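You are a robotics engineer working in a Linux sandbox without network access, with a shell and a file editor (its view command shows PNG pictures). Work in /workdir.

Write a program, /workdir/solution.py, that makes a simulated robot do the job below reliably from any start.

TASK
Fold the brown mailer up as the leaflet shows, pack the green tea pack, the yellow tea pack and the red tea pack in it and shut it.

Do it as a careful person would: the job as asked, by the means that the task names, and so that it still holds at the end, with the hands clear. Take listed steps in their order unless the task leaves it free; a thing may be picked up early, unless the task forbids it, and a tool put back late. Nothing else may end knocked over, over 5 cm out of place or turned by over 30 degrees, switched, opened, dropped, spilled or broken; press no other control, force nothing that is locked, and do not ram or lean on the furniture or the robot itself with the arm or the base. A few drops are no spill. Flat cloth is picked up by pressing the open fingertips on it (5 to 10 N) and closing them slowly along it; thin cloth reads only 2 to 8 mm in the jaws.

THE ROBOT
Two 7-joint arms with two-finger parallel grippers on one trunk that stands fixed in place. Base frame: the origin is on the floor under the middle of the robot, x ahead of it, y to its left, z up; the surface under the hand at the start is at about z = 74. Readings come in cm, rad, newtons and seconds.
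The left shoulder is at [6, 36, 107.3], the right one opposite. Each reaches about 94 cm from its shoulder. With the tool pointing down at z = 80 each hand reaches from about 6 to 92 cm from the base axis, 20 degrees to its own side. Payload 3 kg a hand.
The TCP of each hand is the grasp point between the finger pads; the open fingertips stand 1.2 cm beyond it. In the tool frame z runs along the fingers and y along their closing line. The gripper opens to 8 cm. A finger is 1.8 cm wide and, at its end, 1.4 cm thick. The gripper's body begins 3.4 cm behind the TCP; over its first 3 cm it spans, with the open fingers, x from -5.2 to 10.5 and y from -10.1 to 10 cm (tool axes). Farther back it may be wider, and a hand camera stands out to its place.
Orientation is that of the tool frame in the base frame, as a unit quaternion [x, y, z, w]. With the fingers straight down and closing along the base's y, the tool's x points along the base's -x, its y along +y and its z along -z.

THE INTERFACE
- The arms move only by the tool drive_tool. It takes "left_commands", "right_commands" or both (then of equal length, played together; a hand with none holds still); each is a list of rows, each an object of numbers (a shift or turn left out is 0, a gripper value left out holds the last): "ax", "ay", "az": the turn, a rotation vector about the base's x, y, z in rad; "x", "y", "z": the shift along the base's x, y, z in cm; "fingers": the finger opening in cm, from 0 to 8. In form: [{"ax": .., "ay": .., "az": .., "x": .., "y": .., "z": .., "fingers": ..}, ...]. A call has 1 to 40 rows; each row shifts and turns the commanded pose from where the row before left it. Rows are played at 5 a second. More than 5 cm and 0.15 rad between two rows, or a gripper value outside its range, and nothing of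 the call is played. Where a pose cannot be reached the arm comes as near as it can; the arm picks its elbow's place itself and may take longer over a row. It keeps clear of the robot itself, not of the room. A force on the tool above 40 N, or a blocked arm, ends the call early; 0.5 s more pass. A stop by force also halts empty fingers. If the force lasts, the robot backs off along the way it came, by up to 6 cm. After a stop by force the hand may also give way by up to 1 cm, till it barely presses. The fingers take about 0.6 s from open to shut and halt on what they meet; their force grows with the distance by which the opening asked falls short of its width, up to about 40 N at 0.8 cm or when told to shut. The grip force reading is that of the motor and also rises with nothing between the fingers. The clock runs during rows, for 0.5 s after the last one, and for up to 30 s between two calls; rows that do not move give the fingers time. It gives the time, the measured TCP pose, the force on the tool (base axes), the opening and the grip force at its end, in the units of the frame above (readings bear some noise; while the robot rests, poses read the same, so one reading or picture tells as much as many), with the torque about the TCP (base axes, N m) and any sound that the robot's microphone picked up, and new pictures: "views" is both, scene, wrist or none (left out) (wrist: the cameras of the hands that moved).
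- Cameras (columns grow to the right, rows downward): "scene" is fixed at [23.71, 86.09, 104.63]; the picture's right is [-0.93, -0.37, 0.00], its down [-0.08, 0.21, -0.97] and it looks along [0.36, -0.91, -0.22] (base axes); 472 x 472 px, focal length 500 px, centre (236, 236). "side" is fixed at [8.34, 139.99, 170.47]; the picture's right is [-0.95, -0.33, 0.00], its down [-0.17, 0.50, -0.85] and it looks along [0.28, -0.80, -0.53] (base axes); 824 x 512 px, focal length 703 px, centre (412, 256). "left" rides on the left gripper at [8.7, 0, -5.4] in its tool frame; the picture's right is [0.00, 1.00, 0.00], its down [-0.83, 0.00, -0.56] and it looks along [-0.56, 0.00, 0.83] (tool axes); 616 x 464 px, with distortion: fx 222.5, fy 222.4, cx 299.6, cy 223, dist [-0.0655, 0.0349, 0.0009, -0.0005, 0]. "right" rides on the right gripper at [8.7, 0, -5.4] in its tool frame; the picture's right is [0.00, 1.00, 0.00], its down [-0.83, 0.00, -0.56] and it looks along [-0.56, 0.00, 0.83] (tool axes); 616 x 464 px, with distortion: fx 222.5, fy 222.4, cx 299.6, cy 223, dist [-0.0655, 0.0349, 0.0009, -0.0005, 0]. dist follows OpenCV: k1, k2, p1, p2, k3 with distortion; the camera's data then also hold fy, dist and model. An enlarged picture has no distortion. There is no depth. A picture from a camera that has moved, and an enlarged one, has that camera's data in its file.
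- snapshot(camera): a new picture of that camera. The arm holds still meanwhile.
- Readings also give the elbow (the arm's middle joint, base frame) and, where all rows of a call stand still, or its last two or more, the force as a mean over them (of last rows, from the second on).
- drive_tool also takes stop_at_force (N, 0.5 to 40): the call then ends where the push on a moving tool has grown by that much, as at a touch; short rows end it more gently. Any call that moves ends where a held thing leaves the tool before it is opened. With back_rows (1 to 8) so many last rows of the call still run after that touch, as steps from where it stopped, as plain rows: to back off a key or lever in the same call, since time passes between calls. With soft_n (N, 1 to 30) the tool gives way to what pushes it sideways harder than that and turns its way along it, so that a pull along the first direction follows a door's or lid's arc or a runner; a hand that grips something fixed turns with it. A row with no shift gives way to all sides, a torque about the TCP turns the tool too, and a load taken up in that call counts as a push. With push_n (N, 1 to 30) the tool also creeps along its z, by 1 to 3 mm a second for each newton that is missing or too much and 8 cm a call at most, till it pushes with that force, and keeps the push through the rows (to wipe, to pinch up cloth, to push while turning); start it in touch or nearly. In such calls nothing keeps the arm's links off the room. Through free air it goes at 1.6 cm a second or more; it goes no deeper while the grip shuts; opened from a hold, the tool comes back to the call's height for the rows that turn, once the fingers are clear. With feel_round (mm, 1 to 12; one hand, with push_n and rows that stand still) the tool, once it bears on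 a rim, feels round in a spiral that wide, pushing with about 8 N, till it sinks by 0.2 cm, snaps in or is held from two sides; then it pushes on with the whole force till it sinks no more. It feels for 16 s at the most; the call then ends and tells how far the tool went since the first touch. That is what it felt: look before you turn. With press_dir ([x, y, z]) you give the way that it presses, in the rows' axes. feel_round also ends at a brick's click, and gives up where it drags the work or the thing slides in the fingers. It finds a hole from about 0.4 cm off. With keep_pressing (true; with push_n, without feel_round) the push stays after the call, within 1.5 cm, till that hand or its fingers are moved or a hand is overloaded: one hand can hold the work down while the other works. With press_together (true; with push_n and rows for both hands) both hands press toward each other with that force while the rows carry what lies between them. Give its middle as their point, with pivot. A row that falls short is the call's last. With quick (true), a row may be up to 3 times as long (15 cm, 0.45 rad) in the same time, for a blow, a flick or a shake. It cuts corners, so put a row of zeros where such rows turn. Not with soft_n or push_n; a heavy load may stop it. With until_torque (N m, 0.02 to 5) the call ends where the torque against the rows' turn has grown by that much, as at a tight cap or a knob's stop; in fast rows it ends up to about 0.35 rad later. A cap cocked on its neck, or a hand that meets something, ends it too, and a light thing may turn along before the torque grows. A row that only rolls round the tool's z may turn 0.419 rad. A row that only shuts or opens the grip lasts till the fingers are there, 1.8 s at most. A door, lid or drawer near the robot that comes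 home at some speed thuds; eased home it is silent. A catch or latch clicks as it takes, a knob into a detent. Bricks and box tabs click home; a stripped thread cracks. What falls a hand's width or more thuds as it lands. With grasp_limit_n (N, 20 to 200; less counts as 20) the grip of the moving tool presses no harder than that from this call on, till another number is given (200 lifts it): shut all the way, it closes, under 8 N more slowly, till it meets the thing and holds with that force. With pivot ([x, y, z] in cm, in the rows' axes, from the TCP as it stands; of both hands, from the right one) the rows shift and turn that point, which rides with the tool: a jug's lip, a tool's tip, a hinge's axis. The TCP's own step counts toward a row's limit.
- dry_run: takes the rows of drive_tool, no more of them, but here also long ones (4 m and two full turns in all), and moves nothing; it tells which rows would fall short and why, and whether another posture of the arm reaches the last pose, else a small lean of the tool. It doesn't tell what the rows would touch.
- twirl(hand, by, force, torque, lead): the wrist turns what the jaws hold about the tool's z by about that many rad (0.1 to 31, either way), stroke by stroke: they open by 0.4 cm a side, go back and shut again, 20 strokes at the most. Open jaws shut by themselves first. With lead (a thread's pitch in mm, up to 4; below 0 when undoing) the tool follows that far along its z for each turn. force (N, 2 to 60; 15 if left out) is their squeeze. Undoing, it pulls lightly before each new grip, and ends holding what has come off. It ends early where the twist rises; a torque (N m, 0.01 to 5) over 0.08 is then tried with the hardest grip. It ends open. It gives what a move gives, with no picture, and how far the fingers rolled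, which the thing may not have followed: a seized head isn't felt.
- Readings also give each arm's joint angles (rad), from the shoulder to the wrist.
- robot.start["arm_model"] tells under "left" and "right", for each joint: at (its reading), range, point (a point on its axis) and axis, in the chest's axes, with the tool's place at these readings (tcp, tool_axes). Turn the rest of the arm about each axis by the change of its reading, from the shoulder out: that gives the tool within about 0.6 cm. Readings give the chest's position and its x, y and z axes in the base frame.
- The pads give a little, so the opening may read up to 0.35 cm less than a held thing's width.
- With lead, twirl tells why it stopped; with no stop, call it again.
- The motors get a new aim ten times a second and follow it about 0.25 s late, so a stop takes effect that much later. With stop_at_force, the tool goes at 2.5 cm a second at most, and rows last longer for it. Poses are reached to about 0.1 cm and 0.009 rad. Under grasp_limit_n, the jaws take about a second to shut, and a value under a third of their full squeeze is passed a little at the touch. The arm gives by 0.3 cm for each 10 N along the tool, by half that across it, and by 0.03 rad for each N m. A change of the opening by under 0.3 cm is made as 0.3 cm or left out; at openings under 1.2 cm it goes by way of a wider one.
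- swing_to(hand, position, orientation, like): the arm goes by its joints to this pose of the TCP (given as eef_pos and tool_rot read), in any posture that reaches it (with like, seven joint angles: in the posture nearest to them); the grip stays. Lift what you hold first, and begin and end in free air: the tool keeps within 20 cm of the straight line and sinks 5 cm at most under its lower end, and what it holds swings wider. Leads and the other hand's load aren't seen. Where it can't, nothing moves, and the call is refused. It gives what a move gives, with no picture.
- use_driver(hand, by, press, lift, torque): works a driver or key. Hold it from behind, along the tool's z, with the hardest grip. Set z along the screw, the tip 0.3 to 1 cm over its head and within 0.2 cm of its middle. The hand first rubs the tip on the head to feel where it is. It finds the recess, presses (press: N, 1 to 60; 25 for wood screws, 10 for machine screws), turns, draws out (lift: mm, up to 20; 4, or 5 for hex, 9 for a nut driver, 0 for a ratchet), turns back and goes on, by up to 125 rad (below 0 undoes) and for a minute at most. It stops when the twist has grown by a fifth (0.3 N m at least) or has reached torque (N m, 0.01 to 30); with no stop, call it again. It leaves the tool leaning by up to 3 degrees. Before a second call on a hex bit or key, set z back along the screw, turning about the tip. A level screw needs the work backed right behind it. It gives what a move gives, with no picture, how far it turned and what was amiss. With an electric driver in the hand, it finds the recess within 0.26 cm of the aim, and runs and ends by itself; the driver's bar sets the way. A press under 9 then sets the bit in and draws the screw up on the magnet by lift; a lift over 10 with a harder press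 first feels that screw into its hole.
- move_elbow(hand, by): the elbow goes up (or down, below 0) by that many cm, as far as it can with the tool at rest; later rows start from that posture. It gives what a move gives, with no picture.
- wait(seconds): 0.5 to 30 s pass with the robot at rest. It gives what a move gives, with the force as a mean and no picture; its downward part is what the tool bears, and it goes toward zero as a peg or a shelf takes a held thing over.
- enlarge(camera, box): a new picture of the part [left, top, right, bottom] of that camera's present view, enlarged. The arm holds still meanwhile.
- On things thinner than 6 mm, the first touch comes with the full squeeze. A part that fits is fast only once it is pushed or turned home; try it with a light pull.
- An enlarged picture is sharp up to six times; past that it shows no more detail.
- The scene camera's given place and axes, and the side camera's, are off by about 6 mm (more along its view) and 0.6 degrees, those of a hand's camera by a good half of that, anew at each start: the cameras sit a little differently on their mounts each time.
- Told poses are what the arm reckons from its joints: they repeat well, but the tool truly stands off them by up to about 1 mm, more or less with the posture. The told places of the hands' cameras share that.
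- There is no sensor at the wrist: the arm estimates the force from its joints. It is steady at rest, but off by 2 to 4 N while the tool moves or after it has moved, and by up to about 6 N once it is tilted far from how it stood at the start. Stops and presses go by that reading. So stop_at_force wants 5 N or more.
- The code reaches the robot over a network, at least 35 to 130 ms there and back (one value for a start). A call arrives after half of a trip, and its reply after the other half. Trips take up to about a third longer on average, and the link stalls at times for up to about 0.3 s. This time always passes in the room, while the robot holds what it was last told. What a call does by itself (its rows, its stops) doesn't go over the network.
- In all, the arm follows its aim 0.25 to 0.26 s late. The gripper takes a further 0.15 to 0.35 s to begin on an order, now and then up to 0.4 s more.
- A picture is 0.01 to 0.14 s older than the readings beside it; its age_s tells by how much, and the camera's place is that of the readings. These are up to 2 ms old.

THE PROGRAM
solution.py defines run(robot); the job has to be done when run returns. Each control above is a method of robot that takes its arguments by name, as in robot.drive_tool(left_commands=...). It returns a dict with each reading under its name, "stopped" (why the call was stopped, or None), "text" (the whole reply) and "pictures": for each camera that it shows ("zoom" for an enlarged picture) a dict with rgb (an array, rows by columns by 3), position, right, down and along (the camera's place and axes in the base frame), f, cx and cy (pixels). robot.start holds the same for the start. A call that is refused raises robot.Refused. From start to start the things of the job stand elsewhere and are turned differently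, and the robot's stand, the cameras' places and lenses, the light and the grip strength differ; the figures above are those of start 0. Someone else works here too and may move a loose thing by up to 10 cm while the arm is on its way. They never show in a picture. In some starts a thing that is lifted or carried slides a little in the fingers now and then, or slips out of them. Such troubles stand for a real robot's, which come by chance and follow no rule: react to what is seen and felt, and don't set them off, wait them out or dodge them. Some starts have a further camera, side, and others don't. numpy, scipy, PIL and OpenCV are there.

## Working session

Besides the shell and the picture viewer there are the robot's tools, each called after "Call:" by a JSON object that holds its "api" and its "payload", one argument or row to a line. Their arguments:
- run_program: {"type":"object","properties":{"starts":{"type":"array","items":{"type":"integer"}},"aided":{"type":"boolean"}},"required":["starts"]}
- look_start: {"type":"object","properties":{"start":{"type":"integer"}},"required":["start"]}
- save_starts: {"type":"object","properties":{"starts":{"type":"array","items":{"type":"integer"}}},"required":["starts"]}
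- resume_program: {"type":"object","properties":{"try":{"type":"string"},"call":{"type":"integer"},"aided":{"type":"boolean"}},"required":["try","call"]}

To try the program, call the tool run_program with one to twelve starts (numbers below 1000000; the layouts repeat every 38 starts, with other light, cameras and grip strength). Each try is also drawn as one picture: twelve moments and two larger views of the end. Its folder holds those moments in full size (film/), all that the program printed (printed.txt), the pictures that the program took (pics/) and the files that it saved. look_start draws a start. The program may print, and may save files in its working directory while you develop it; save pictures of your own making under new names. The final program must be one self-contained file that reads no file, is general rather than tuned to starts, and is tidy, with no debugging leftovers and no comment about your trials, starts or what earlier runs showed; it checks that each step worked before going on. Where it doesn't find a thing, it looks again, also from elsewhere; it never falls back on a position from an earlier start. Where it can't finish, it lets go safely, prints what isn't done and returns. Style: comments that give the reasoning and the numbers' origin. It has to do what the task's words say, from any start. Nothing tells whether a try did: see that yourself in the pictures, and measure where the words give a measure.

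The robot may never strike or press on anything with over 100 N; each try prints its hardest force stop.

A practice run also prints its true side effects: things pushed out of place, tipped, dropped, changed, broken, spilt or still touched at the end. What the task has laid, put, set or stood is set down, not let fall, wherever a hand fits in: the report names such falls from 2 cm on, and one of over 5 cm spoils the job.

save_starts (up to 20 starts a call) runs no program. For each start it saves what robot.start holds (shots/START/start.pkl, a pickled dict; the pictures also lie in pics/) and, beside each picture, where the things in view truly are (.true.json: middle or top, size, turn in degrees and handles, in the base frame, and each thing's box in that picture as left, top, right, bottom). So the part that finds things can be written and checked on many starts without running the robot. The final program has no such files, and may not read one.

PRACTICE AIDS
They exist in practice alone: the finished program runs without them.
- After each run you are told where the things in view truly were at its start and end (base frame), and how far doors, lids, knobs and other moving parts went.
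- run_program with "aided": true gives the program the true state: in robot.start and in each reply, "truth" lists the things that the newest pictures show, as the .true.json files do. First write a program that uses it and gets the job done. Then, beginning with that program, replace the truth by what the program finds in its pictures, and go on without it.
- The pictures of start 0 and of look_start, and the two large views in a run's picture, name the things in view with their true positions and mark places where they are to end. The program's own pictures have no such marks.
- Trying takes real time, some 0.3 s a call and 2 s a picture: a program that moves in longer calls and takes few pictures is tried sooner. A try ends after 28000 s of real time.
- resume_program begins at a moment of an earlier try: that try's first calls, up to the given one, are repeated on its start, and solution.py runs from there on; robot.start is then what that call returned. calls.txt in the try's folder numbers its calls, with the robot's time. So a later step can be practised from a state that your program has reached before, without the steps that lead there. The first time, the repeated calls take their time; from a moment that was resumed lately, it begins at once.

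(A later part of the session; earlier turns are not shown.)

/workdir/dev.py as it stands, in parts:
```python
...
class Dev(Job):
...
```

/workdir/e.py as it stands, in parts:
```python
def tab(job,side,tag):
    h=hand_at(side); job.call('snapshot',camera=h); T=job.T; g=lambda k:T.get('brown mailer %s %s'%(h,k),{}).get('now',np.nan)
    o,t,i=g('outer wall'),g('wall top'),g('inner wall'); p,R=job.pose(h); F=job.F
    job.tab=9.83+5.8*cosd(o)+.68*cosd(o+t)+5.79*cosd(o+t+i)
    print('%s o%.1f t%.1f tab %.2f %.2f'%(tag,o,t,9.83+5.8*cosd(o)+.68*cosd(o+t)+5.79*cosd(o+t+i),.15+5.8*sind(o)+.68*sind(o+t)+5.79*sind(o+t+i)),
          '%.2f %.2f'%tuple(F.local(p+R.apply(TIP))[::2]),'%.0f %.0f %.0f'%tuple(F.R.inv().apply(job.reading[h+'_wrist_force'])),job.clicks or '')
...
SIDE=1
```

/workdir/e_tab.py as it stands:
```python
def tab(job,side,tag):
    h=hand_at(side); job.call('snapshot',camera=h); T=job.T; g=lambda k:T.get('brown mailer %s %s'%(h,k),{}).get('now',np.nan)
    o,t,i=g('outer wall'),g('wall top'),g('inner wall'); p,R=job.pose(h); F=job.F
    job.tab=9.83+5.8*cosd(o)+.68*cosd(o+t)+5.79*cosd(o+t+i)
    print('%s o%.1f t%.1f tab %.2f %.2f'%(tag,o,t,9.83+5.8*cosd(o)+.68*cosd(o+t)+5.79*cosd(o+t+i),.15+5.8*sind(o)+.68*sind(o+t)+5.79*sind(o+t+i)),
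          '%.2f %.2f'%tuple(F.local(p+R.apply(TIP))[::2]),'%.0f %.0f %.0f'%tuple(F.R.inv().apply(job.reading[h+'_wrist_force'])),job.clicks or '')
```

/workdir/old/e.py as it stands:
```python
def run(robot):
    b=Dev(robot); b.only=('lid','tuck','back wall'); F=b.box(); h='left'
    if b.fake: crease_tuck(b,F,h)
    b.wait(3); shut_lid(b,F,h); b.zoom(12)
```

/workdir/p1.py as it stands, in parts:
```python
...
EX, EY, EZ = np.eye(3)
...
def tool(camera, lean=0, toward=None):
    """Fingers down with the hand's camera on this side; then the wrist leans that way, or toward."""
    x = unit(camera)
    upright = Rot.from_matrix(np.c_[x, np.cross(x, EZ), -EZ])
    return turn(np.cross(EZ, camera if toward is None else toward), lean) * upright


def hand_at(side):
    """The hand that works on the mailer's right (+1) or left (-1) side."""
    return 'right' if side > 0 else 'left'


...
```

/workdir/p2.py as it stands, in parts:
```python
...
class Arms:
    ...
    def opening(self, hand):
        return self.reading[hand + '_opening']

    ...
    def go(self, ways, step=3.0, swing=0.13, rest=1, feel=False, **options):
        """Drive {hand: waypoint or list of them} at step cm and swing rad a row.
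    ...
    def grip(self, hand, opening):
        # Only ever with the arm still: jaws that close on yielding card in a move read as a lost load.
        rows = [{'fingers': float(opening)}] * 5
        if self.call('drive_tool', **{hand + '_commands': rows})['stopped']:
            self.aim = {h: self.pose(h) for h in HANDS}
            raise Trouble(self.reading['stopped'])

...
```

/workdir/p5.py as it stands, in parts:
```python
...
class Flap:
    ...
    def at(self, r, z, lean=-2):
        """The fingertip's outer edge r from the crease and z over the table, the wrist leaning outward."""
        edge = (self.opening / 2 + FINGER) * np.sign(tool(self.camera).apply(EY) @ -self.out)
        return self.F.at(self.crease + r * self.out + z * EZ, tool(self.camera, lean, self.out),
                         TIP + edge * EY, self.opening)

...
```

Call:
{"api": "resume_program", "payload": {
  "try": "097_start6",
  "call": 201,
  "aided": true
}}

```text
start 6: the program ran to its end; ended at 398 s after 29 calls; force stops 0; side effects: parcel front is still touched; parcel left front ear is still touched; parcel left back ear is still touched; parcel right roll is still touched; picture: runs/098_start6/film.png
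truly, at the start (base frame, cm): brown mailer middle [49.6, 1.2, 74.1], turned -103.0 degrees; green tea pack middle [72.7, 20.3, 75.5], turned -153.0 degrees; brown mailer inside top [50.0, 1.1, 74.3], turned -103.0 degrees; yellow tea pack middle [58.1, -29.8, 75.5], turned 71.0 degrees; red tea pack middle [75.8, -21.0, 75.5], turned -172.0 degrees; brown mailer right inner wall middle [45.3, -17.5, 74.1], turned to 0.0 degrees (shut 90.0, open 0.0); brown mailer left inner wall middle [53.8, 19.9, 74.1], turned to 0.0 degrees (shut 90.0, open 0.0); brown mailer right wall top middle [46.0, -14.4, 74.1], turned to 0.0 degrees (shut 90.0, open 0.0); brown mailer left wall top middle [53.1, 16.8, 74.1], turned to 0.0 degrees (shut 90.0, open 0.0); brown mailer right back ear middle [55.4, -12.5, 74.1], turned to 0.0 degrees (shut 90.0, open 0.0); brown mailer right outer wall middle [46.8, -11.2, 74.1], turned to -0.0 degrees (shut 90.0, open 0.0); brown mailer left back ear middle [60.7, 11.1, 74.1], turned to 0.0 degrees (shut 90.0, open 0.0); brown mailer left outer wall middle [52.4, 13.7, 74.1], turned to -0.0 degrees (shut 90.0, open 0.0); brown mailer right lid wing middle [64.3, -13.2, 74.1], turned to 0.0 degrees (shut 90.0, open 0.0); brown mailer left lid wing middle [69.1, 7.9, 74.1], turned to 0.0 degrees (shut 90.0, open 0.0); brown mailer right front ear middle [38.4, -8.7, 74.1], turned to -0.0 degrees (shut 90.0, open 0.0)
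truly, at the end (base frame, cm): brown mailer middle [51.5, -0.2, 74.1], turned -104.0 degrees; green tea pack middle [75.7, 24.0, 75.5], turned -153.0 degrees; brown mailer inside top [51.9, -0.3, 74.3], turned -104.0 degrees; yellow tea pack middle [58.9, -33.1, 75.5], turned 71.0 degrees; red tea pack middle [78.9, -23.0, 75.5], turned -172.0 degrees; brown mailer right outer wall middle [49.0, -9.7, 77.1], turned to 89.7 degrees (shut 90.0, open 0.0); brown mailer right inner wall middle [49.2, -9.0, 77.3], turned to 107.5 degrees (shut 90.0, open 0.0); brown mailer right front ear middle [46.0, -8.6, 76.9], turned to 89.6 degrees (shut 90.0, open 0.0); brown mailer left front ear middle [48.8, 13.0, 76.9], turned to -0.9 degrees (shut 90.0, open 0.0); brown mailer right wall top middle [49.1, -9.4, 80.1], turned to 70.2 degrees (shut 90.0, open 0.0); brown mailer right back ear middle [52.4, -10.2, 77.0], turned to 89.5 degrees (shut 90.0, open 0.0); brown mailer left outer wall middle [54.7, 12.2, 74.2], turned to 0.5 degrees (shut 90.0, open 0.0); brown mailer front wall middle [45.8, 1.3, 77.0], turned to 91.5 degrees (shut 90.0, open 0.0); brown mailer left back ear middle [57.1, 8.1, 77.0], turned to 91.7 degrees (shut 90.0, open 0.0); brown mailer left wall top middle [55.5, 15.3, 74.2], turned to -0.0 degrees (shut 90.0, open 0.0); brown mailer right lid wing middle [55.0, -12.3, 85.8], turned to 0.1 degrees (shut 90.0, open 0.0)
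truly, parts that move: brown mailer right inner wall turns from 90 (shut) to 0 (open) degrees: 0 at the start, 0 to 117.6 on the way, 107.5 at the end; brown mailer left inner wall turns from 90 (shut) to 0 (open) degrees: 0 at the start, 0 to 0.1 on the way, 0 at the end; brown mailer right wall top turns from 90 (shut) to 0 (open) degrees: 0 at the start, 0 to 70.2 on the way, 70.2 at the end; brown mailer left wall top turns from 90 (shut) to 0 (open) degrees: 0 at the start, 0 to 0.1 on the way, -0 at the end; brown mailer right back ear turns from 90 (shut) to 0 (open) degrees: 0 at the start, 0 to 157.5 on the way, 89.5 at the end; brown mailer right outer wall turns from 90 (shut) to 0 (open) degrees: -0 at the start, -0 to 90.3 on the way, 89.7 at the end; brown mailer left back ear turns from 90 (shut) to 0 (open) degrees: 0 at the start, 0 to 156.9 on the way, 91.7 at the end; brown mailer left outer wall turns from 90 (shut) to 0 (open) degrees: -0 at the start, -0 to 0.5 on the way, 0.5 at the end
c o89.7 t70.2 tab 6.12 1.29 9.44 2.08 2 1 1 
     FW=91 LBE=93 RBE=90 RFE=90 RIW=78 ROW=90 RWT=70
grip o90.1 t68.5 tab 9.20 0.41 9.57 2.00 6 -1 -0 
     FW=91 LBE=93 RBE=90 RFE=90 RIW=112 ROW=90 RWT=68
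1.2 o90.3 t68.7 tab 9.20 0.40 9.56 1.82 7 -3 17 
     FW=91 LBE=92 RBE=90 RFE=90 RIW=111 ROW=90 RWT=69
up o90.3 t68.3 tab 9.20 0.41 9.51 2.02 5 -0 -1 
open o88.8 t61.6 tab 7.61 0.77 9.43 2.08 1 -1 -2 
     FW=92 LBE=92 RBE=90 RFE=90 RIW=102 ROW=89 RWT=62
10.2,2.1 o89.7 t61.5 tab 8.46 0.54 10.12 2.03 1 0 -2 
10.5,2.1 o90.0 t61.7 tab 8.86 0.49 10.45 2.10 0 -1 -1 
10.7,2.1 o90.3 t61.9 tab 9.11 0.48 10.61 2.07 0 -0 -2 
10.9,2.1 o90.3 t62.0 tab 9.19 0.48 10.76 2.05 -3 -2 -1 
10.6,2.1 o90.1 t61.9 tab 8.95 0.49 10.56 2.05 1 -1 -1 
10.6,1.6 o90.0 t66.5 tab 8.96 0.44 10.55 1.76 2 -3 6 
10.6,1.3 o89.8 t69.5 tab 8.96 0.41 10.53 1.71 1 -2 11 
10.6,1.0 o89.8 t69.7 tab 8.96 0.40 10.52 1.69 2 -5 21 
10.6,0.7 o89.7 t70.2 tab 8.96 0.40 10.49 1.67 5 -4 28 
end o89.7 t70.2 tab 8.96 0.40 10.49 1.67 5 -4 28 
     FW=92 LBE=92 RBE=90 RFE=90 RIW=108 ROW=90 RWT=70
```

```bash
cd /workdir && cat e_tab.py > e.py; cat >> e.py <<'E'
def run(robot):
    job=Dev(robot); side=SIDE; hand=hand_at(side); F=job.F
    def mid(z,X=9.45,Y=-.5): return F.at((side * X, Y - 0.17 * max(0, 1.65 - z), z), tool(-EY))
    for X,g in [(9.55,g) for g in (1.15,1.1,1.05,1,.95,.9,.85)]+[(10.1,.7),(10.1,.85)]:
        job.go({hand:mid(2.1,X)},step=.3); job.grip(hand,2); job.grip(hand,g)
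        job.go({hand: mid(1.35,X)}, step=0.1, feel=True); tab(job,side,'%.2f g%.2f/%.2f'%(X,g,job.opening(hand)))
        if job.clicks: break
E
cp e.py e_scan.py; echo "SIDE=1" >> e.py; ./mk res 097_start6 201 e.py
```

```text
(no output)
```

Call:
{"api": "resume_program", "payload": {
  "try": "097_start6",
  "call": 201,
  "aided": true
}}

```text
start 6: the program ran to its end; ended at 446 s after 45 calls; force stops 0; side effects: parcel front is still touched; parcel left front ear is still touched; parcel right inner is still touched; parcel left back ear is still touched; parcel right roll is still touched; picture: runs/099_start6/film.png
truly, at the start (base frame, cm): brown mailer middle [49.6, 1.2, 74.1], turned -103.0 degrees; green tea pack middle [72.7, 20.3, 75.5], turned -153.0 degrees; brown mailer inside top [50.0, 1.1, 74.3], turned -103.0 degrees; yellow tea pack middle [58.1, -29.8, 75.5], turned 71.0 degrees; red tea pack middle [75.8, -21.0, 75.5], turned -172.0 degrees; brown mailer right inner wall middle [45.3, -17.5, 74.1], turned to 0.0 degrees (shut 90.0, open 0.0); brown mailer left inner wall middle [53.8, 19.9, 74.1], turned to 0.0 degrees (shut 90.0, open 0.0); brown mailer right wall top middle [46.0, -14.4, 74.1], turned to 0.0 degrees (shut 90.0, open 0.0); brown mailer left wall top middle [53.1, 16.8, 74.1], turned to 0.0 degrees (shut 90.0, open 0.0); brown mailer right back ear middle [55.4, -12.5, 74.1], turned to 0.0 degrees (shut 90.0, open 0.0); brown mailer right outer wall middle [46.8, -11.2, 74.1], turned to -0.0 degrees (shut 90.0, open 0.0); brown mailer left back ear middle [60.7, 11.1, 74.1], turned to 0.0 degrees (shut 90.0, open 0.0); brown mailer left outer wall middle [52.4, 13.7, 74.1], turned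 to -0.0 degrees (shut 90.0, open 0.0); brown mailer right lid wing middle [64.3, -13.2, 74.1], turned to 0.0 degrees (shut 90.0, open 0.0); brown mailer left lid wing middle [69.1, 7.9, 74.1], turned to 0.0 degrees (shut 90.0, open 0.0); brown mailer right front ear middle [38.4, -8.7, 74.1], turned to -0.0 degrees (shut 90.0, open 0.0)
truly, at the end (base frame, cm): brown mailer middle [51.3, -0.4, 74.2], turned -105.0 degrees; green tea pack middle [75.7, 24.0, 75.5], turned -153.0 degrees; yellow tea pack middle [58.9, -33.1, 75.5], turned 71.0 degrees; brown mailer right outer wall middle [48.8, -9.9, 77.1], turned to 90.4 degrees (shut 90.0, open 0.0); brown mailer right inner wall middle [48.9, -9.3, 77.5], turned to 118.5 degrees (shut 90.0, open 0.0); brown mailer right front ear middle [45.7, -8.7, 76.9], turned to 89.9 degrees (shut 90.0, open 0.0); brown mailer left front ear middle [48.8, 12.8, 77.0], turned to -1.8 degrees (shut 90.0, open 0.0); brown mailer right wall top middle [48.9, -9.5, 80.2], turned to 61.1 degrees (shut 90.0, open 0.0); brown mailer left outer wall middle [54.6, 11.9, 74.2], turned to 0.9 degrees (shut 90.0, open 0.0); brown mailer front wall middle [45.7, 1.1, 77.1], turned to 91.5 degrees (shut 90.0, open 0.0); brown mailer left back ear middle [57.1, 7.9, 77.1], turned to 89.8 degrees (shut 90.0, open 0.0); brown mailer left wall top middle [55.5, 15.1, 74.3], turned to -0.0 degrees (shut 90.0, open 0.0); brown mailer right lid wing middle [54.8, -12.5, 85.8], turned to 0.1 degrees (shut 90.0, open 0.0); brown mailer back wall middle [57.2, -2.0, 77.1], turned to 87.3 degrees (shut 90.0, open 0.0); brown mailer left inner wall middle [56.3, 18.1, 74.4], turned to 0.0 degrees (shut 90.0, open 0.0); brown mailer lid middle [57.6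, -2.1, 85.7], turned to -0.0 degrees (shut 90.0, open 0.0)
truly, parts that move: brown mailer right inner wall turns from 90 (shut) to 0 (open) degrees: 0 at the start, 0 to 119 on the way, 118.5 at the end; brown mailer left inner wall turns from 90 (shut) to 0 (open) degrees: 0 at the start, 0 to 0 on the way, 0 at the end; brown mailer right wall top turns from 90 (shut) to 0 (open) degrees: 0 at the start, 0 to 70.5 on the way, 61.1 at the end; brown mailer left wall top turns from 90 (shut) to 0 (open) degrees: 0 at the start, 0 to 0 on the way, -0 at the end; brown mailer right back ear turns from 90 (shut) to 0 (open) degrees: 0 at the start, 0 to 0 on the way, 0 at the end; brown mailer right outer wall turns from 90 (shut) to 0 (open) degrees: -0 at the start, -0 to 90.4 on the way, 90.4 at the end; brown mailer left back ear turns from 90 (shut) to 0 (open) degrees: 0 at the start, 0 to 92.6 on the way, 89.8 at the end; brown mailer left outer wall turns from 90 (shut) to 0 (open) degrees: -0 at the start, -0 to 1 on the way, 0.9 at the end
9.55 g1.15/1.19 o89.7 t69.6 tab 8.87 0.41 9.54 1.73 3 -1 10 
9.55 g1.10/1.19 o89.8 t69.3 tab 8.87 0.41 9.54 1.75 2 -1 9 
9.55 g1.05/1.12 o89.9 t66.7 tab 8.94 0.44 9.56 1.75 3 1 9 
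9.55 g1.00/1.01 o90.1 t67.5 tab 9.08 0.42 9.59 1.77 5 -3 10 
9.55 g0.95/0.95 o90.2 t64.5 tab 9.15 0.45 9.62 1.79 4 -3 8 
9.55 g0.90/0.97 o90.3 t64.3 tab 9.12 0.45 9.60 1.79 4 -3 8 
9.55 g0.85/0.92 o90.4 t62.0 tab 9.20 0.47 9.62 1.83 5 -2 7 
10.10 g0.70/0.90 o90.4 t61.0 tab 9.19 0.49 9.90 1.98 -4 -3 12 
10.10 g0.85/0.99 o90.4 t61.1 tab 9.19 0.48 9.96 1.82 -5 -0 4
```

```bash
cd /workdir && ls && wc -l p?.py && cat mk && cat p6.py
```

```text
avg.npy
core.py
cs.py
ctl.py
dev.py
e.py
e_ch.py
e_lock.py
e_scan.py
e_show.py
e_sq.py
e_sq2.py
e_tab.py
f2.py
f3.py
fake.py
fl.py
kin.py
lg.py
lib0.py
links.py
loc.py
log.txt
m1.png
m2.png
mk
model.py
mont.py
nv.py
old
p1.py
p2.py
p3.py
p4.py
p5.py
p6.py
pics
pm.py
runs
rv.py
scan.py
see.py
shots
solution.py
stages.py
stages_063.py
start0
summ.py
t.py
t2.py
t3.py
t_all.py
vis.py
  188 p1.py
  183 p2.py
  196 p3.py
  168 p4.py
  307 p5.py
  388 p6.py
    6 pm.py
 1436 total
#!/bin/bash
# mk            final program ; mk dev [e.py]   with instrumentation ; mk res RUN CALL [e.py]  resume build
cd /workdir; cat p1.py p2.py p3.py p4.py p5.py p6.py > solution.py
if [ "$1" = dev ]; then echo "STATE=None" >> solution.py; cat dev.py $2 >> solution.py; fi
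if [ "$1" = res ]; then cat model.py >> solution.py; python - $2 $3 >> solution.py <<'P'
import sys,glob
L=[l for l in open(glob.glob('runs/%s*'%sys.argv[1])[0]+'/states.txt') if int(l.split()[0])<=int(sys.argv[2])]
print('STATE=%s; N0=%s'%(L[-1].split(' ',1)[1].strip(),sys.argv[2]))
P
cat dev.py $4 >> solution.py; fi
# ---------------------------------------------------------------- walls

def wall_grip(F, angle, up=2.2, opening=None):
    """The left hand's jaws on the left end of the front wall, their pads this far up from its crease."""
    return wall_frame(F, -1, angle).at((-8.85, -WALL_Y - up, HALF), turn(EX, 90) * tool(-EX), (0, 0, 0.3), opening)


def raise_walls(job):
    """Stand the front and the back wall up, and leave both in the left hand's keeping.

    Neither can be overbent far enough to stand alone. The right hand raises each by its ear; the
    left one pinches the front wall so deep that the end of its body lies on the back wall's ear.
    """
    F, front, back = job.F, (1, -1), (1, 1)
    # Both wrists will lean toward the robot. With the elbows up they would pass through the
    # straight position, where two joints have to spin against each other.
    job.settle('left', ELBOW_OUT)
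    job.settle('right', ELBOW_IN)
    rest = job.angles.get(('wall', -1), 0)
    job.approach({'right': ear_grip(F, front, 22, rest, back=3.5, opening=5)})
    take_ear(job, 'right', F, front, 22, rest)
    job.angles['wall', -1] = 65
    job.go({'right': [ear_grip(F, front, 22, a) for a in steps(rest, 66, 5)]})
    job.hover({'left': wall_grip(F, 65, 9, 2)})
    job.go({'left': wall_grip(F, 65, 9)})
    job.go({'left': wall_grip(F, 65)}, step=1)
    job.pinch('left', 'front wall')
    leave_ear(job, 'right', F, front, 22, 66)
    job.lift(['right'], 14)
    job.go({'left': [wall_grip(F, a) for a in steps(65, 83, 4)]})
    job.angles['wall', -1] = 83

    # The wrist cannot follow the back wall all the way in one grip. Held at 58 degrees it rests at 30.
    rest = job.angles.get(('wall', 1), 0)
    ready = ear_grip(F, back, 38 if rest < 25 else 68, rest, back=3.5, opening=5)
    job.hover({'right': ready})
    job.go({'right': ready})
    job.angles['wall', 1] = 90
    if rest < 25:
        take_ear(job, 'right', F, back, 38, rest)
        job.go({'right': [ear_grip(F, back, 38, a) for a in steps(rest, 58, 5)]})
        job.wait(4)
        rest = 30
        job.go({'right': [ear_grip(F, back, 38, a) for a in steps(58, rest, 5)]})
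        job.grip('right', 2.5)
    take_ear(job, 'right', F, back, 68, rest)
    job.go({'right': [ear_grip(F, back, 68, a) for a in steps(rest, 92, 4)]})

    job.go({'left': wall_grip(F, 95, 2.1)}, swing=0.05, rest=2)
    job.angles['wall', -1] = 92
    leave_ear(job, 'right', F, back, 68, 92)


def roll_side(job, side):
    """Take a side's strip up by its end and roll it over the ears, till the jaws are astride it."""
    hand, F = hand_at(side), job.F
    flap = Flap(F, (side * SIDE_X, -0.5), side, SIDE_LENGTH, opening=6)
    job.hover({hand: flap.ready()})
    for _ in range(5):
        job.go({hand: [raised(flap.ready(), 8), flap.ready()]})
        flap.raise_edge(job, hand, 5.5, 3.6)
        # The strip bends at all three creases at once; the wrist leans out to keep its body off the end.
        job.go({hand: [flap.under(a, np.interp(a, (20, 45), (11.5, 10.7)), np.interp(a, (20, 40, 70, 90), (-2, 22, 22, 12)))
                       for a in steps(20, 88, 4)]}, step=1)
        view = job.view(hand)
        where_it_lay = F([(side * X, Y, 0) for X in range(17, 22) for Y in range(-5, 6)])
        job.share = np.nanmean(view.sample(view.mask('brown'), view.project(where_it_lay), np.nan))
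        if job.share < 0.4:
            break
    else:
        raise Trouble(f'the strip on the {hand} does not come up')
    # The outer wall now lies against the ears, and the inner one turns about their top edge.
    job.go({hand: [flap.under(a, 4.4, np.interp(a, (90, 150), (12, 0)), (-0.5, 5.95))
                   for a in steps(90, 180, 8)]}, step=1)
    job.go({hand: [F.at((side * X, -0.5, z), tool(-EY)) for X, z in ((9.23, 4.5), (9.49, 3.2), (9.49, 2.6))]}, step=0.5)


def lock_side(job, side):
    """Squeeze the rolled side together and press it down, till its two tabs click into the floor's slots."""
    hand = hand_at(side)

    def down_to(z):
        """The gripper's body meets the top strip at 1.65 and presses 26 N harder for each cm more,
        which bends the arm backward."""
        job.go({hand: job.F.at((side * 9.45, -0.5 - 0.17 * max(0, 1.65 - z), z), tool(-EY))},
               step=0.12, rest=2, feel=True)

    job.clicks = 0
    for opening, depth in ((0.7, 0.8), (0.7, 0.5), (0.5, 0.4), (0.85, 0.3)):
        down_to(2.1)
        job.resync(hand)
        # The three plies are 1 cm thick, so this is about 10 N: enough to drag the tabs over the
        # floor to their slots, and little enough to let the inner wall slide down.
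        job.grip(hand, opening)
        down_to(depth)
        job.grip(hand, 3)
        if job.clicks > 1:
            break
    if not job.clicks:
        raise Trouble(f'the tabs on the {hand} have not clicked home')
    down_to(0.6)
    down_to(2.1)
    job.grip(hand, 6)
    job.angles.update({(name, side): 90 for name in ('outer', 'top', 'inner')})


def change_hands(job):
    """The right side keeps both walls up; the right hand takes the box so that the left is free."""
    def hold(back=0, opening=None):
        return job.F.at((7.2, -WALL_Y, 3.9), tool(EX, 10), (0, 0, back), opening)

    job.hover({'right': hold(5, 3)})
    job.go({'right': hold(5)})
    job.go({'right': hold()}, step=1)
    job.pinch('right', 'front wall')
    if job.holds_card('left'):
        job.go({'left': wall_grip(job.F, 89, 2.1)}, swing=0.05)
        job.grip('left', 3)
    job.angles['wall', -1] = 90


def turn_ear_in(job):
    """Sweep the left front ear round with one finger of the open jaws, again to spring back from 156 degrees."""
    def behind(angle, off=0):
        along, outward = vec(-cosd(angle), sind(angle), 0), vec(-sind(angle), -cosd(angle), 0)
        off += HALF + abs(outward) @ (FINGER / 2, 0.9, 0)       # the fingertip is 1.8 cm wide
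        finger = vec(-EAR_X, -WALL_Y, 2.5) + 3.8 * along + off * outward
        return job.F.at(finger - (3 + FINGER / 2) * EX, tool(-EY), TIP, 6)

    job.hover({'left': behind(0, 1.5)})
    job.go({'left': [raised(behind(0, 1.5), 6), behind(0, 1.5)]}, step=2)
    job.go({'left': [behind(a) for a in steps(0, 156, 8)]})
    job.wait(4)
    job.go({'left': [behind(a) for a in steps(156, 70, 10)]})
    job.angles['ear', -1, -1] = 90


def fold_next(job):
    """The next step toward the open box; False once it stands."""
    if ('inner', 1) in job.angles:
        job.look()
    else:
        walls = [wall for wall in (('wall', -1), ('wall', 1)) if wall in job.angles]
        job.look(walls)
        if all(job.angles[wall] < 10 for wall in walls) and lay_out(job):
            return True
        raise_walls(job)
        roll_side(job, 1)
        lock_side(job, 1)
    change_hands(job)
    if ('ear', -1, -1) not in job.angles:
        turn_ear_in(job)
    roll_side(job, -1)
    lock_side(job, -1)
    job.grip('right', 3)
    return False


def pack_next(job):
    """Put the next pack in; False if all are in."""
    job.face()
    job.locate(job.views, ['lid'])
    job.packed = [c for c in PACKS if is_packed(job, c)]
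    waiting = [c for c in PACKS if c not in job.packed]
    if waiting:
        job.search(partial(job.find_pack, waiting[0]), [job.view(h) for h in HANDS])
        put_in(job, waiting[0])
    return bool(waiting)


# ---------------------------------------------------------------- lid

def lid_frame(F, lid):
    """The upright lid tipped forward by this angle."""
    return F.about(LID_HINGE, EX, lid)


def tuck_frame(F, lid, tuck):
    return lid_frame(F, lid).about(LID_HINGE + LID_LENGTH * EZ, EX, tuck)


def on_lid(lid, r):
    """The point of the lid's outer face r short of the ridge between lid and tuck."""
    return lid_frame(ORIGIN, lid)(LID_HINGE + (0, HALF, LID_LENGTH - r))


def on_tuck(lid, tuck, r, off=HALF):
    """The point of the tuck's outer face r beyond that ridge."""
    return tuck_frame(ORIGIN, lid, tuck)(LID_HINGE + (0, off, LID_LENGTH + r))


def tuck_grip(F, side, lid=0, tuck=0, back=0, opening=None):
    """Jaws on the tuck's end, toward this side of the box and the camera toward the other."""
    return tuck_frame(F, lid, tuck).at(LID_HINGE + (4 * side, 0, LID_LENGTH + 3.9), tool(-side * EX), (0, 0, back), opening)


def take_tuck(job, side):
    hand = hand_at(-side)
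    job.approach({hand: tuck_grip(job.F, side, back=4, opening=6)})
    job.go({hand: tuck_grip(job.F, side)}, step=1.5)
    job.pinch(hand, 'tuck')
    return hand


def fold_wing(job, side):
    """Sweep a wing round with a level hand and squeeze it against the lid: from 158 degrees it
    springs back to 92 and so passes between the wall and the packs. The other hand holds the lid meanwhile."""
    hand, F, gap = hand_at(side), job.F, 3.4

    def pad(x, y, opening=None):
        """The tip of the front finger's pad x outward and y back from the wing's crease."""
        return F.at(LID_HINGE + (side * (WING_X + x), y + gap / 2, 6.3), tool(-side * EX, 85, side * EX), TIP, opening)

    def behind(angle, r):
        """The front finger's back against the wing at this angle."""
        return pad(r * cosd(angle) + HALF * sind(angle), FINGER - r * sind(angle) + HALF * cosd(angle))

    holder = take_tuck(job, side)
    job.go({holder: tuck_grip(F, side, back=-0.1)})     # a little weight on the box, or it slides
    job.fly({hand: pad(14, 3, gap)})
    job.go({hand: pad(3.9, 2.3)})
    job.go({hand: [behind(a, np.interp(a, (0, 40), (3.9, 4.3))) for a in steps(0, 90, 7)]}, step=1)
    job.go({hand: [pad(-1.4, -2.8), pad(-2.9, -2.15)]}, step=0.6)
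    job.grip(hand, 1.6)
    job.wait(4)
    job.grip(hand, gap)
    job.go({hand: [pad(-1.4, -2.8), pad(1.5, -2.95)]}, step=0.6)
    job.go({hand: pad(14, -1)})
    job.fly({hand: home(hand)})
    job.grip(holder, 6)
    job.angles['wing', side] = 92


def start_tuck(job):
    """Bend the tuck as far as a pinching wrist can: from 50 degrees it springs back to 25."""
    hand = take_tuck(job, -1)
    pressed = Frame(job.F.p - 0.35 * EZ, job.F.R)       # about 12 N down keep the light box from sliding
    job.go({hand: [tuck_grip(pressed, -1, 0, a) for a in steps(0, 50, 5)]})
    job.wait(3)
    job.go({hand: [tuck_grip(pressed, -1, 0, a) for a in steps(50, 28, 5)]})
    job.grip(hand, 5)
    job.go({hand: tuck_grip(job.F, -1, 0, 28, back=5)})
    job.angles['tuck'] = 25


def crease_tuck(job):
    """Press the tuck on to 98 degrees under the gripper's body; it rests at 55.

    A push from straight above runs down the upright lid and so cannot shift the box.
    """
    def roof(lid, tuck, lean, up=0):
        """The body on the tuck, the shut fingers half a centimetre in front of its end."""
        card = [on_tuck(lid, tuck, r, off) for r in np.linspace(0, TUCK_LENGTH, 27) for off in (HALF, -HALF)]
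        leaning = turn(EX, lean)
        _, y, z = leaning.inv().apply(card + [on_lid(lid, 0)]).T
        tips = z.max() - PALM + up
        # The fingers' backs thicken toward the body.
        front = (y - np.interp(z - tips, (0, 1.5, 4.25), (FINGER, 1.43, 2.48))).min() - 0.5 - 0.4 * up
        return job.F.at(leaning.apply((0, front, tips)), leaning * tool(-EX), TIP, 0)

    job.approach({'left': roof(2, 25, 0, 2.5)})
    job.go({'left': roof(2, 25, 0, 0.3)}, step=0.6)
    job.go({'left': [roof(*x) for x in path((2, 25, 0), (4, 60, 0), (4, 98, 12))]}, step=0.8)
    job.wait(3)
    job.go({'left': [roof(*x) for x in path((4, 98, 12), (3, 50, 0), size=8)]})
    job.angles['tuck'] = 55


def shut_lid(job):
    """Take the ridge between open jaws and carry the tuck inside the front wall.

    The tuck's end clears that wall only from 102 degrees on, and its spring against the wall is what
    keeps the lid shut, so it is bent to 110 and no more. The front fingertip bends it while the lid
    is still steep and the push goes downward; then the rear one takes over the lid.
    """
    F, gap, rear = job.F, 6.5, 6.6

    def jaws(point, lean, y, opening=None):
        """The point between the fingertips y behind their middle, on this point of the mailer."""
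        leaning = turn(EX, lean)
        return F.at(point - y * leaning.apply(EY), leaning * tool(EX), TIP, opening)

    def astride(lid, front):
        """The tuck's angle and the hand's lean with both fingertips touching."""
        tuck = brentq(lambda t: np.linalg.norm(on_lid(lid, rear) - on_tuck(lid, t, front)) - gap, 60, 150)
        _, y, z = on_lid(lid, rear) - on_tuck(lid, tuck, front)
        return tuck, np.degrees(np.arctan2(z, y))

    lid, tuck = job.angles['lid'], job.angles['tuck']
    bent, lean = astride(30, 3.7)
    job.approach({'right': jaws(on_tuck(lid, tuck, 3.7, 2.5), lean, -gap / 2, gap)})
    job.go({'right': jaws(on_tuck(lid, tuck, 3.7), lean, -gap / 2)}, step=0.5)
    job.go({'right': [jaws(on_tuck(*x, 3.7), lean, -gap / 2)
                     for x in path((lid, tuck), (max(lid, 10), 85), (30, bent))]}, step=0.8)
    # Letting the front fingertip creep up the tuck keeps the rear one loaded, and the box pressed down.
    job.go({'right': [jaws(on_lid(a, rear), astride(a, front)[1], gap / 2)
                     for a, front in path((30, 3.7), (45, 3.2), (60, 2.8), (73, 2.4), size=2)]}, step=0.8)
    lean = astride(73, 2.4)[1]
    job.go({'right': jaws(on_lid(74, rear), lean, 4, 8)}, step=0.25, rest=3)
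    job.go({'right': [jaws(on_lid(a, rear), lean * (90 - a) / 16, 4) for a in steps(74, 93, 2)]})
    job.wait(5)
    job.lift(['right'], 14)
    job.angles.update(lid=90, tuck=90)


def close_next(job):
    """The next step toward the shut mailer; False once it is shut."""
    job.face()
    if job.angles['lid'] > 80:
        job.measure('lid', range(20, 96, 2))
    job.locate(job.views, ['lid'])
    if job.angles['lid'] > 80:
        return False
    flat = [side for side in (1, -1) if job.measure(('wing', side), range(0, 125, 4)) < 80]
    tuck = job.measure('tuck', range(0, 95, 3))
    if flat:
        fold_wing(job, flat[0])
    elif tuck < 15:
        start_tuck(job)
    elif tuck < 42:
        crease_tuck(job)
    else:
        shut_lid(job)
    return True


# ---------------------------------------------------------------- the job

def put_back(job):
    """Take a pack that is still in the jaws back the way it came, and set it down."""
    if job.load and job.opening(job.load[0]) > 2:
        hand, trail = job.load
        job.go({hand: trail[max(nearest(trail, job.aim[hand][0]), 1):0:-1]})
        lower(job, hand, trail[0])
        release(job, hand)
    job.load = None


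def withdraw(job):
    """Draw the hands back along their fingers. One that pinches the mailer goes last and opens wide,
    since the friction of a wall that springs against a finger would lift it."""
    for hand in sorted(HANDS, key=job.holds_card):
        if job.holds_card(hand):
            job.grip(hand, 8)
        p, R = job.aim[hand]
        if p[2] < TABLE + job.ceiling():
            job.go({hand: (p - 6 * R.apply(EZ), None)}, step=1.5)


def let_go(job):
    """Free both hands without dropping or dragging anything, and take them home."""
    for step in (put_back, withdraw, Job.park):
        for _ in range(2):
            with suppress(Trouble):
                step(job)
                break


def persist(job, step):
    """Repeat a step till it says that nothing is left; after trouble it starts from a new look."""
    troubles = 0
    for _ in range(30):
        try:
            if not step(job):
                return
        except Trouble as trouble:
            troubles += 1
            if troubles > 6:
                raise
            print(f'Trying again, as {trouble}.')
            let_go(job)
    raise Trouble('it does not come out as it should')


STAGES = (('finding the blank', Job.survey), ('folding the box', fold_next),
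          ('packing the tea', pack_next), ('shutting the lid', close_next))


def run(robot):
    job = Job(robot)
    for i, (_, step) in enumerate(STAGES):
        try:
            persist(job, step)
        except Trouble as trouble:
            let_go(job)
            print(f'Stopped, as {trouble}. Not done:', ', '.join(name for name, _ in STAGES[i:]))
            return
    print('The mailer is folded, packed and shut.')
```

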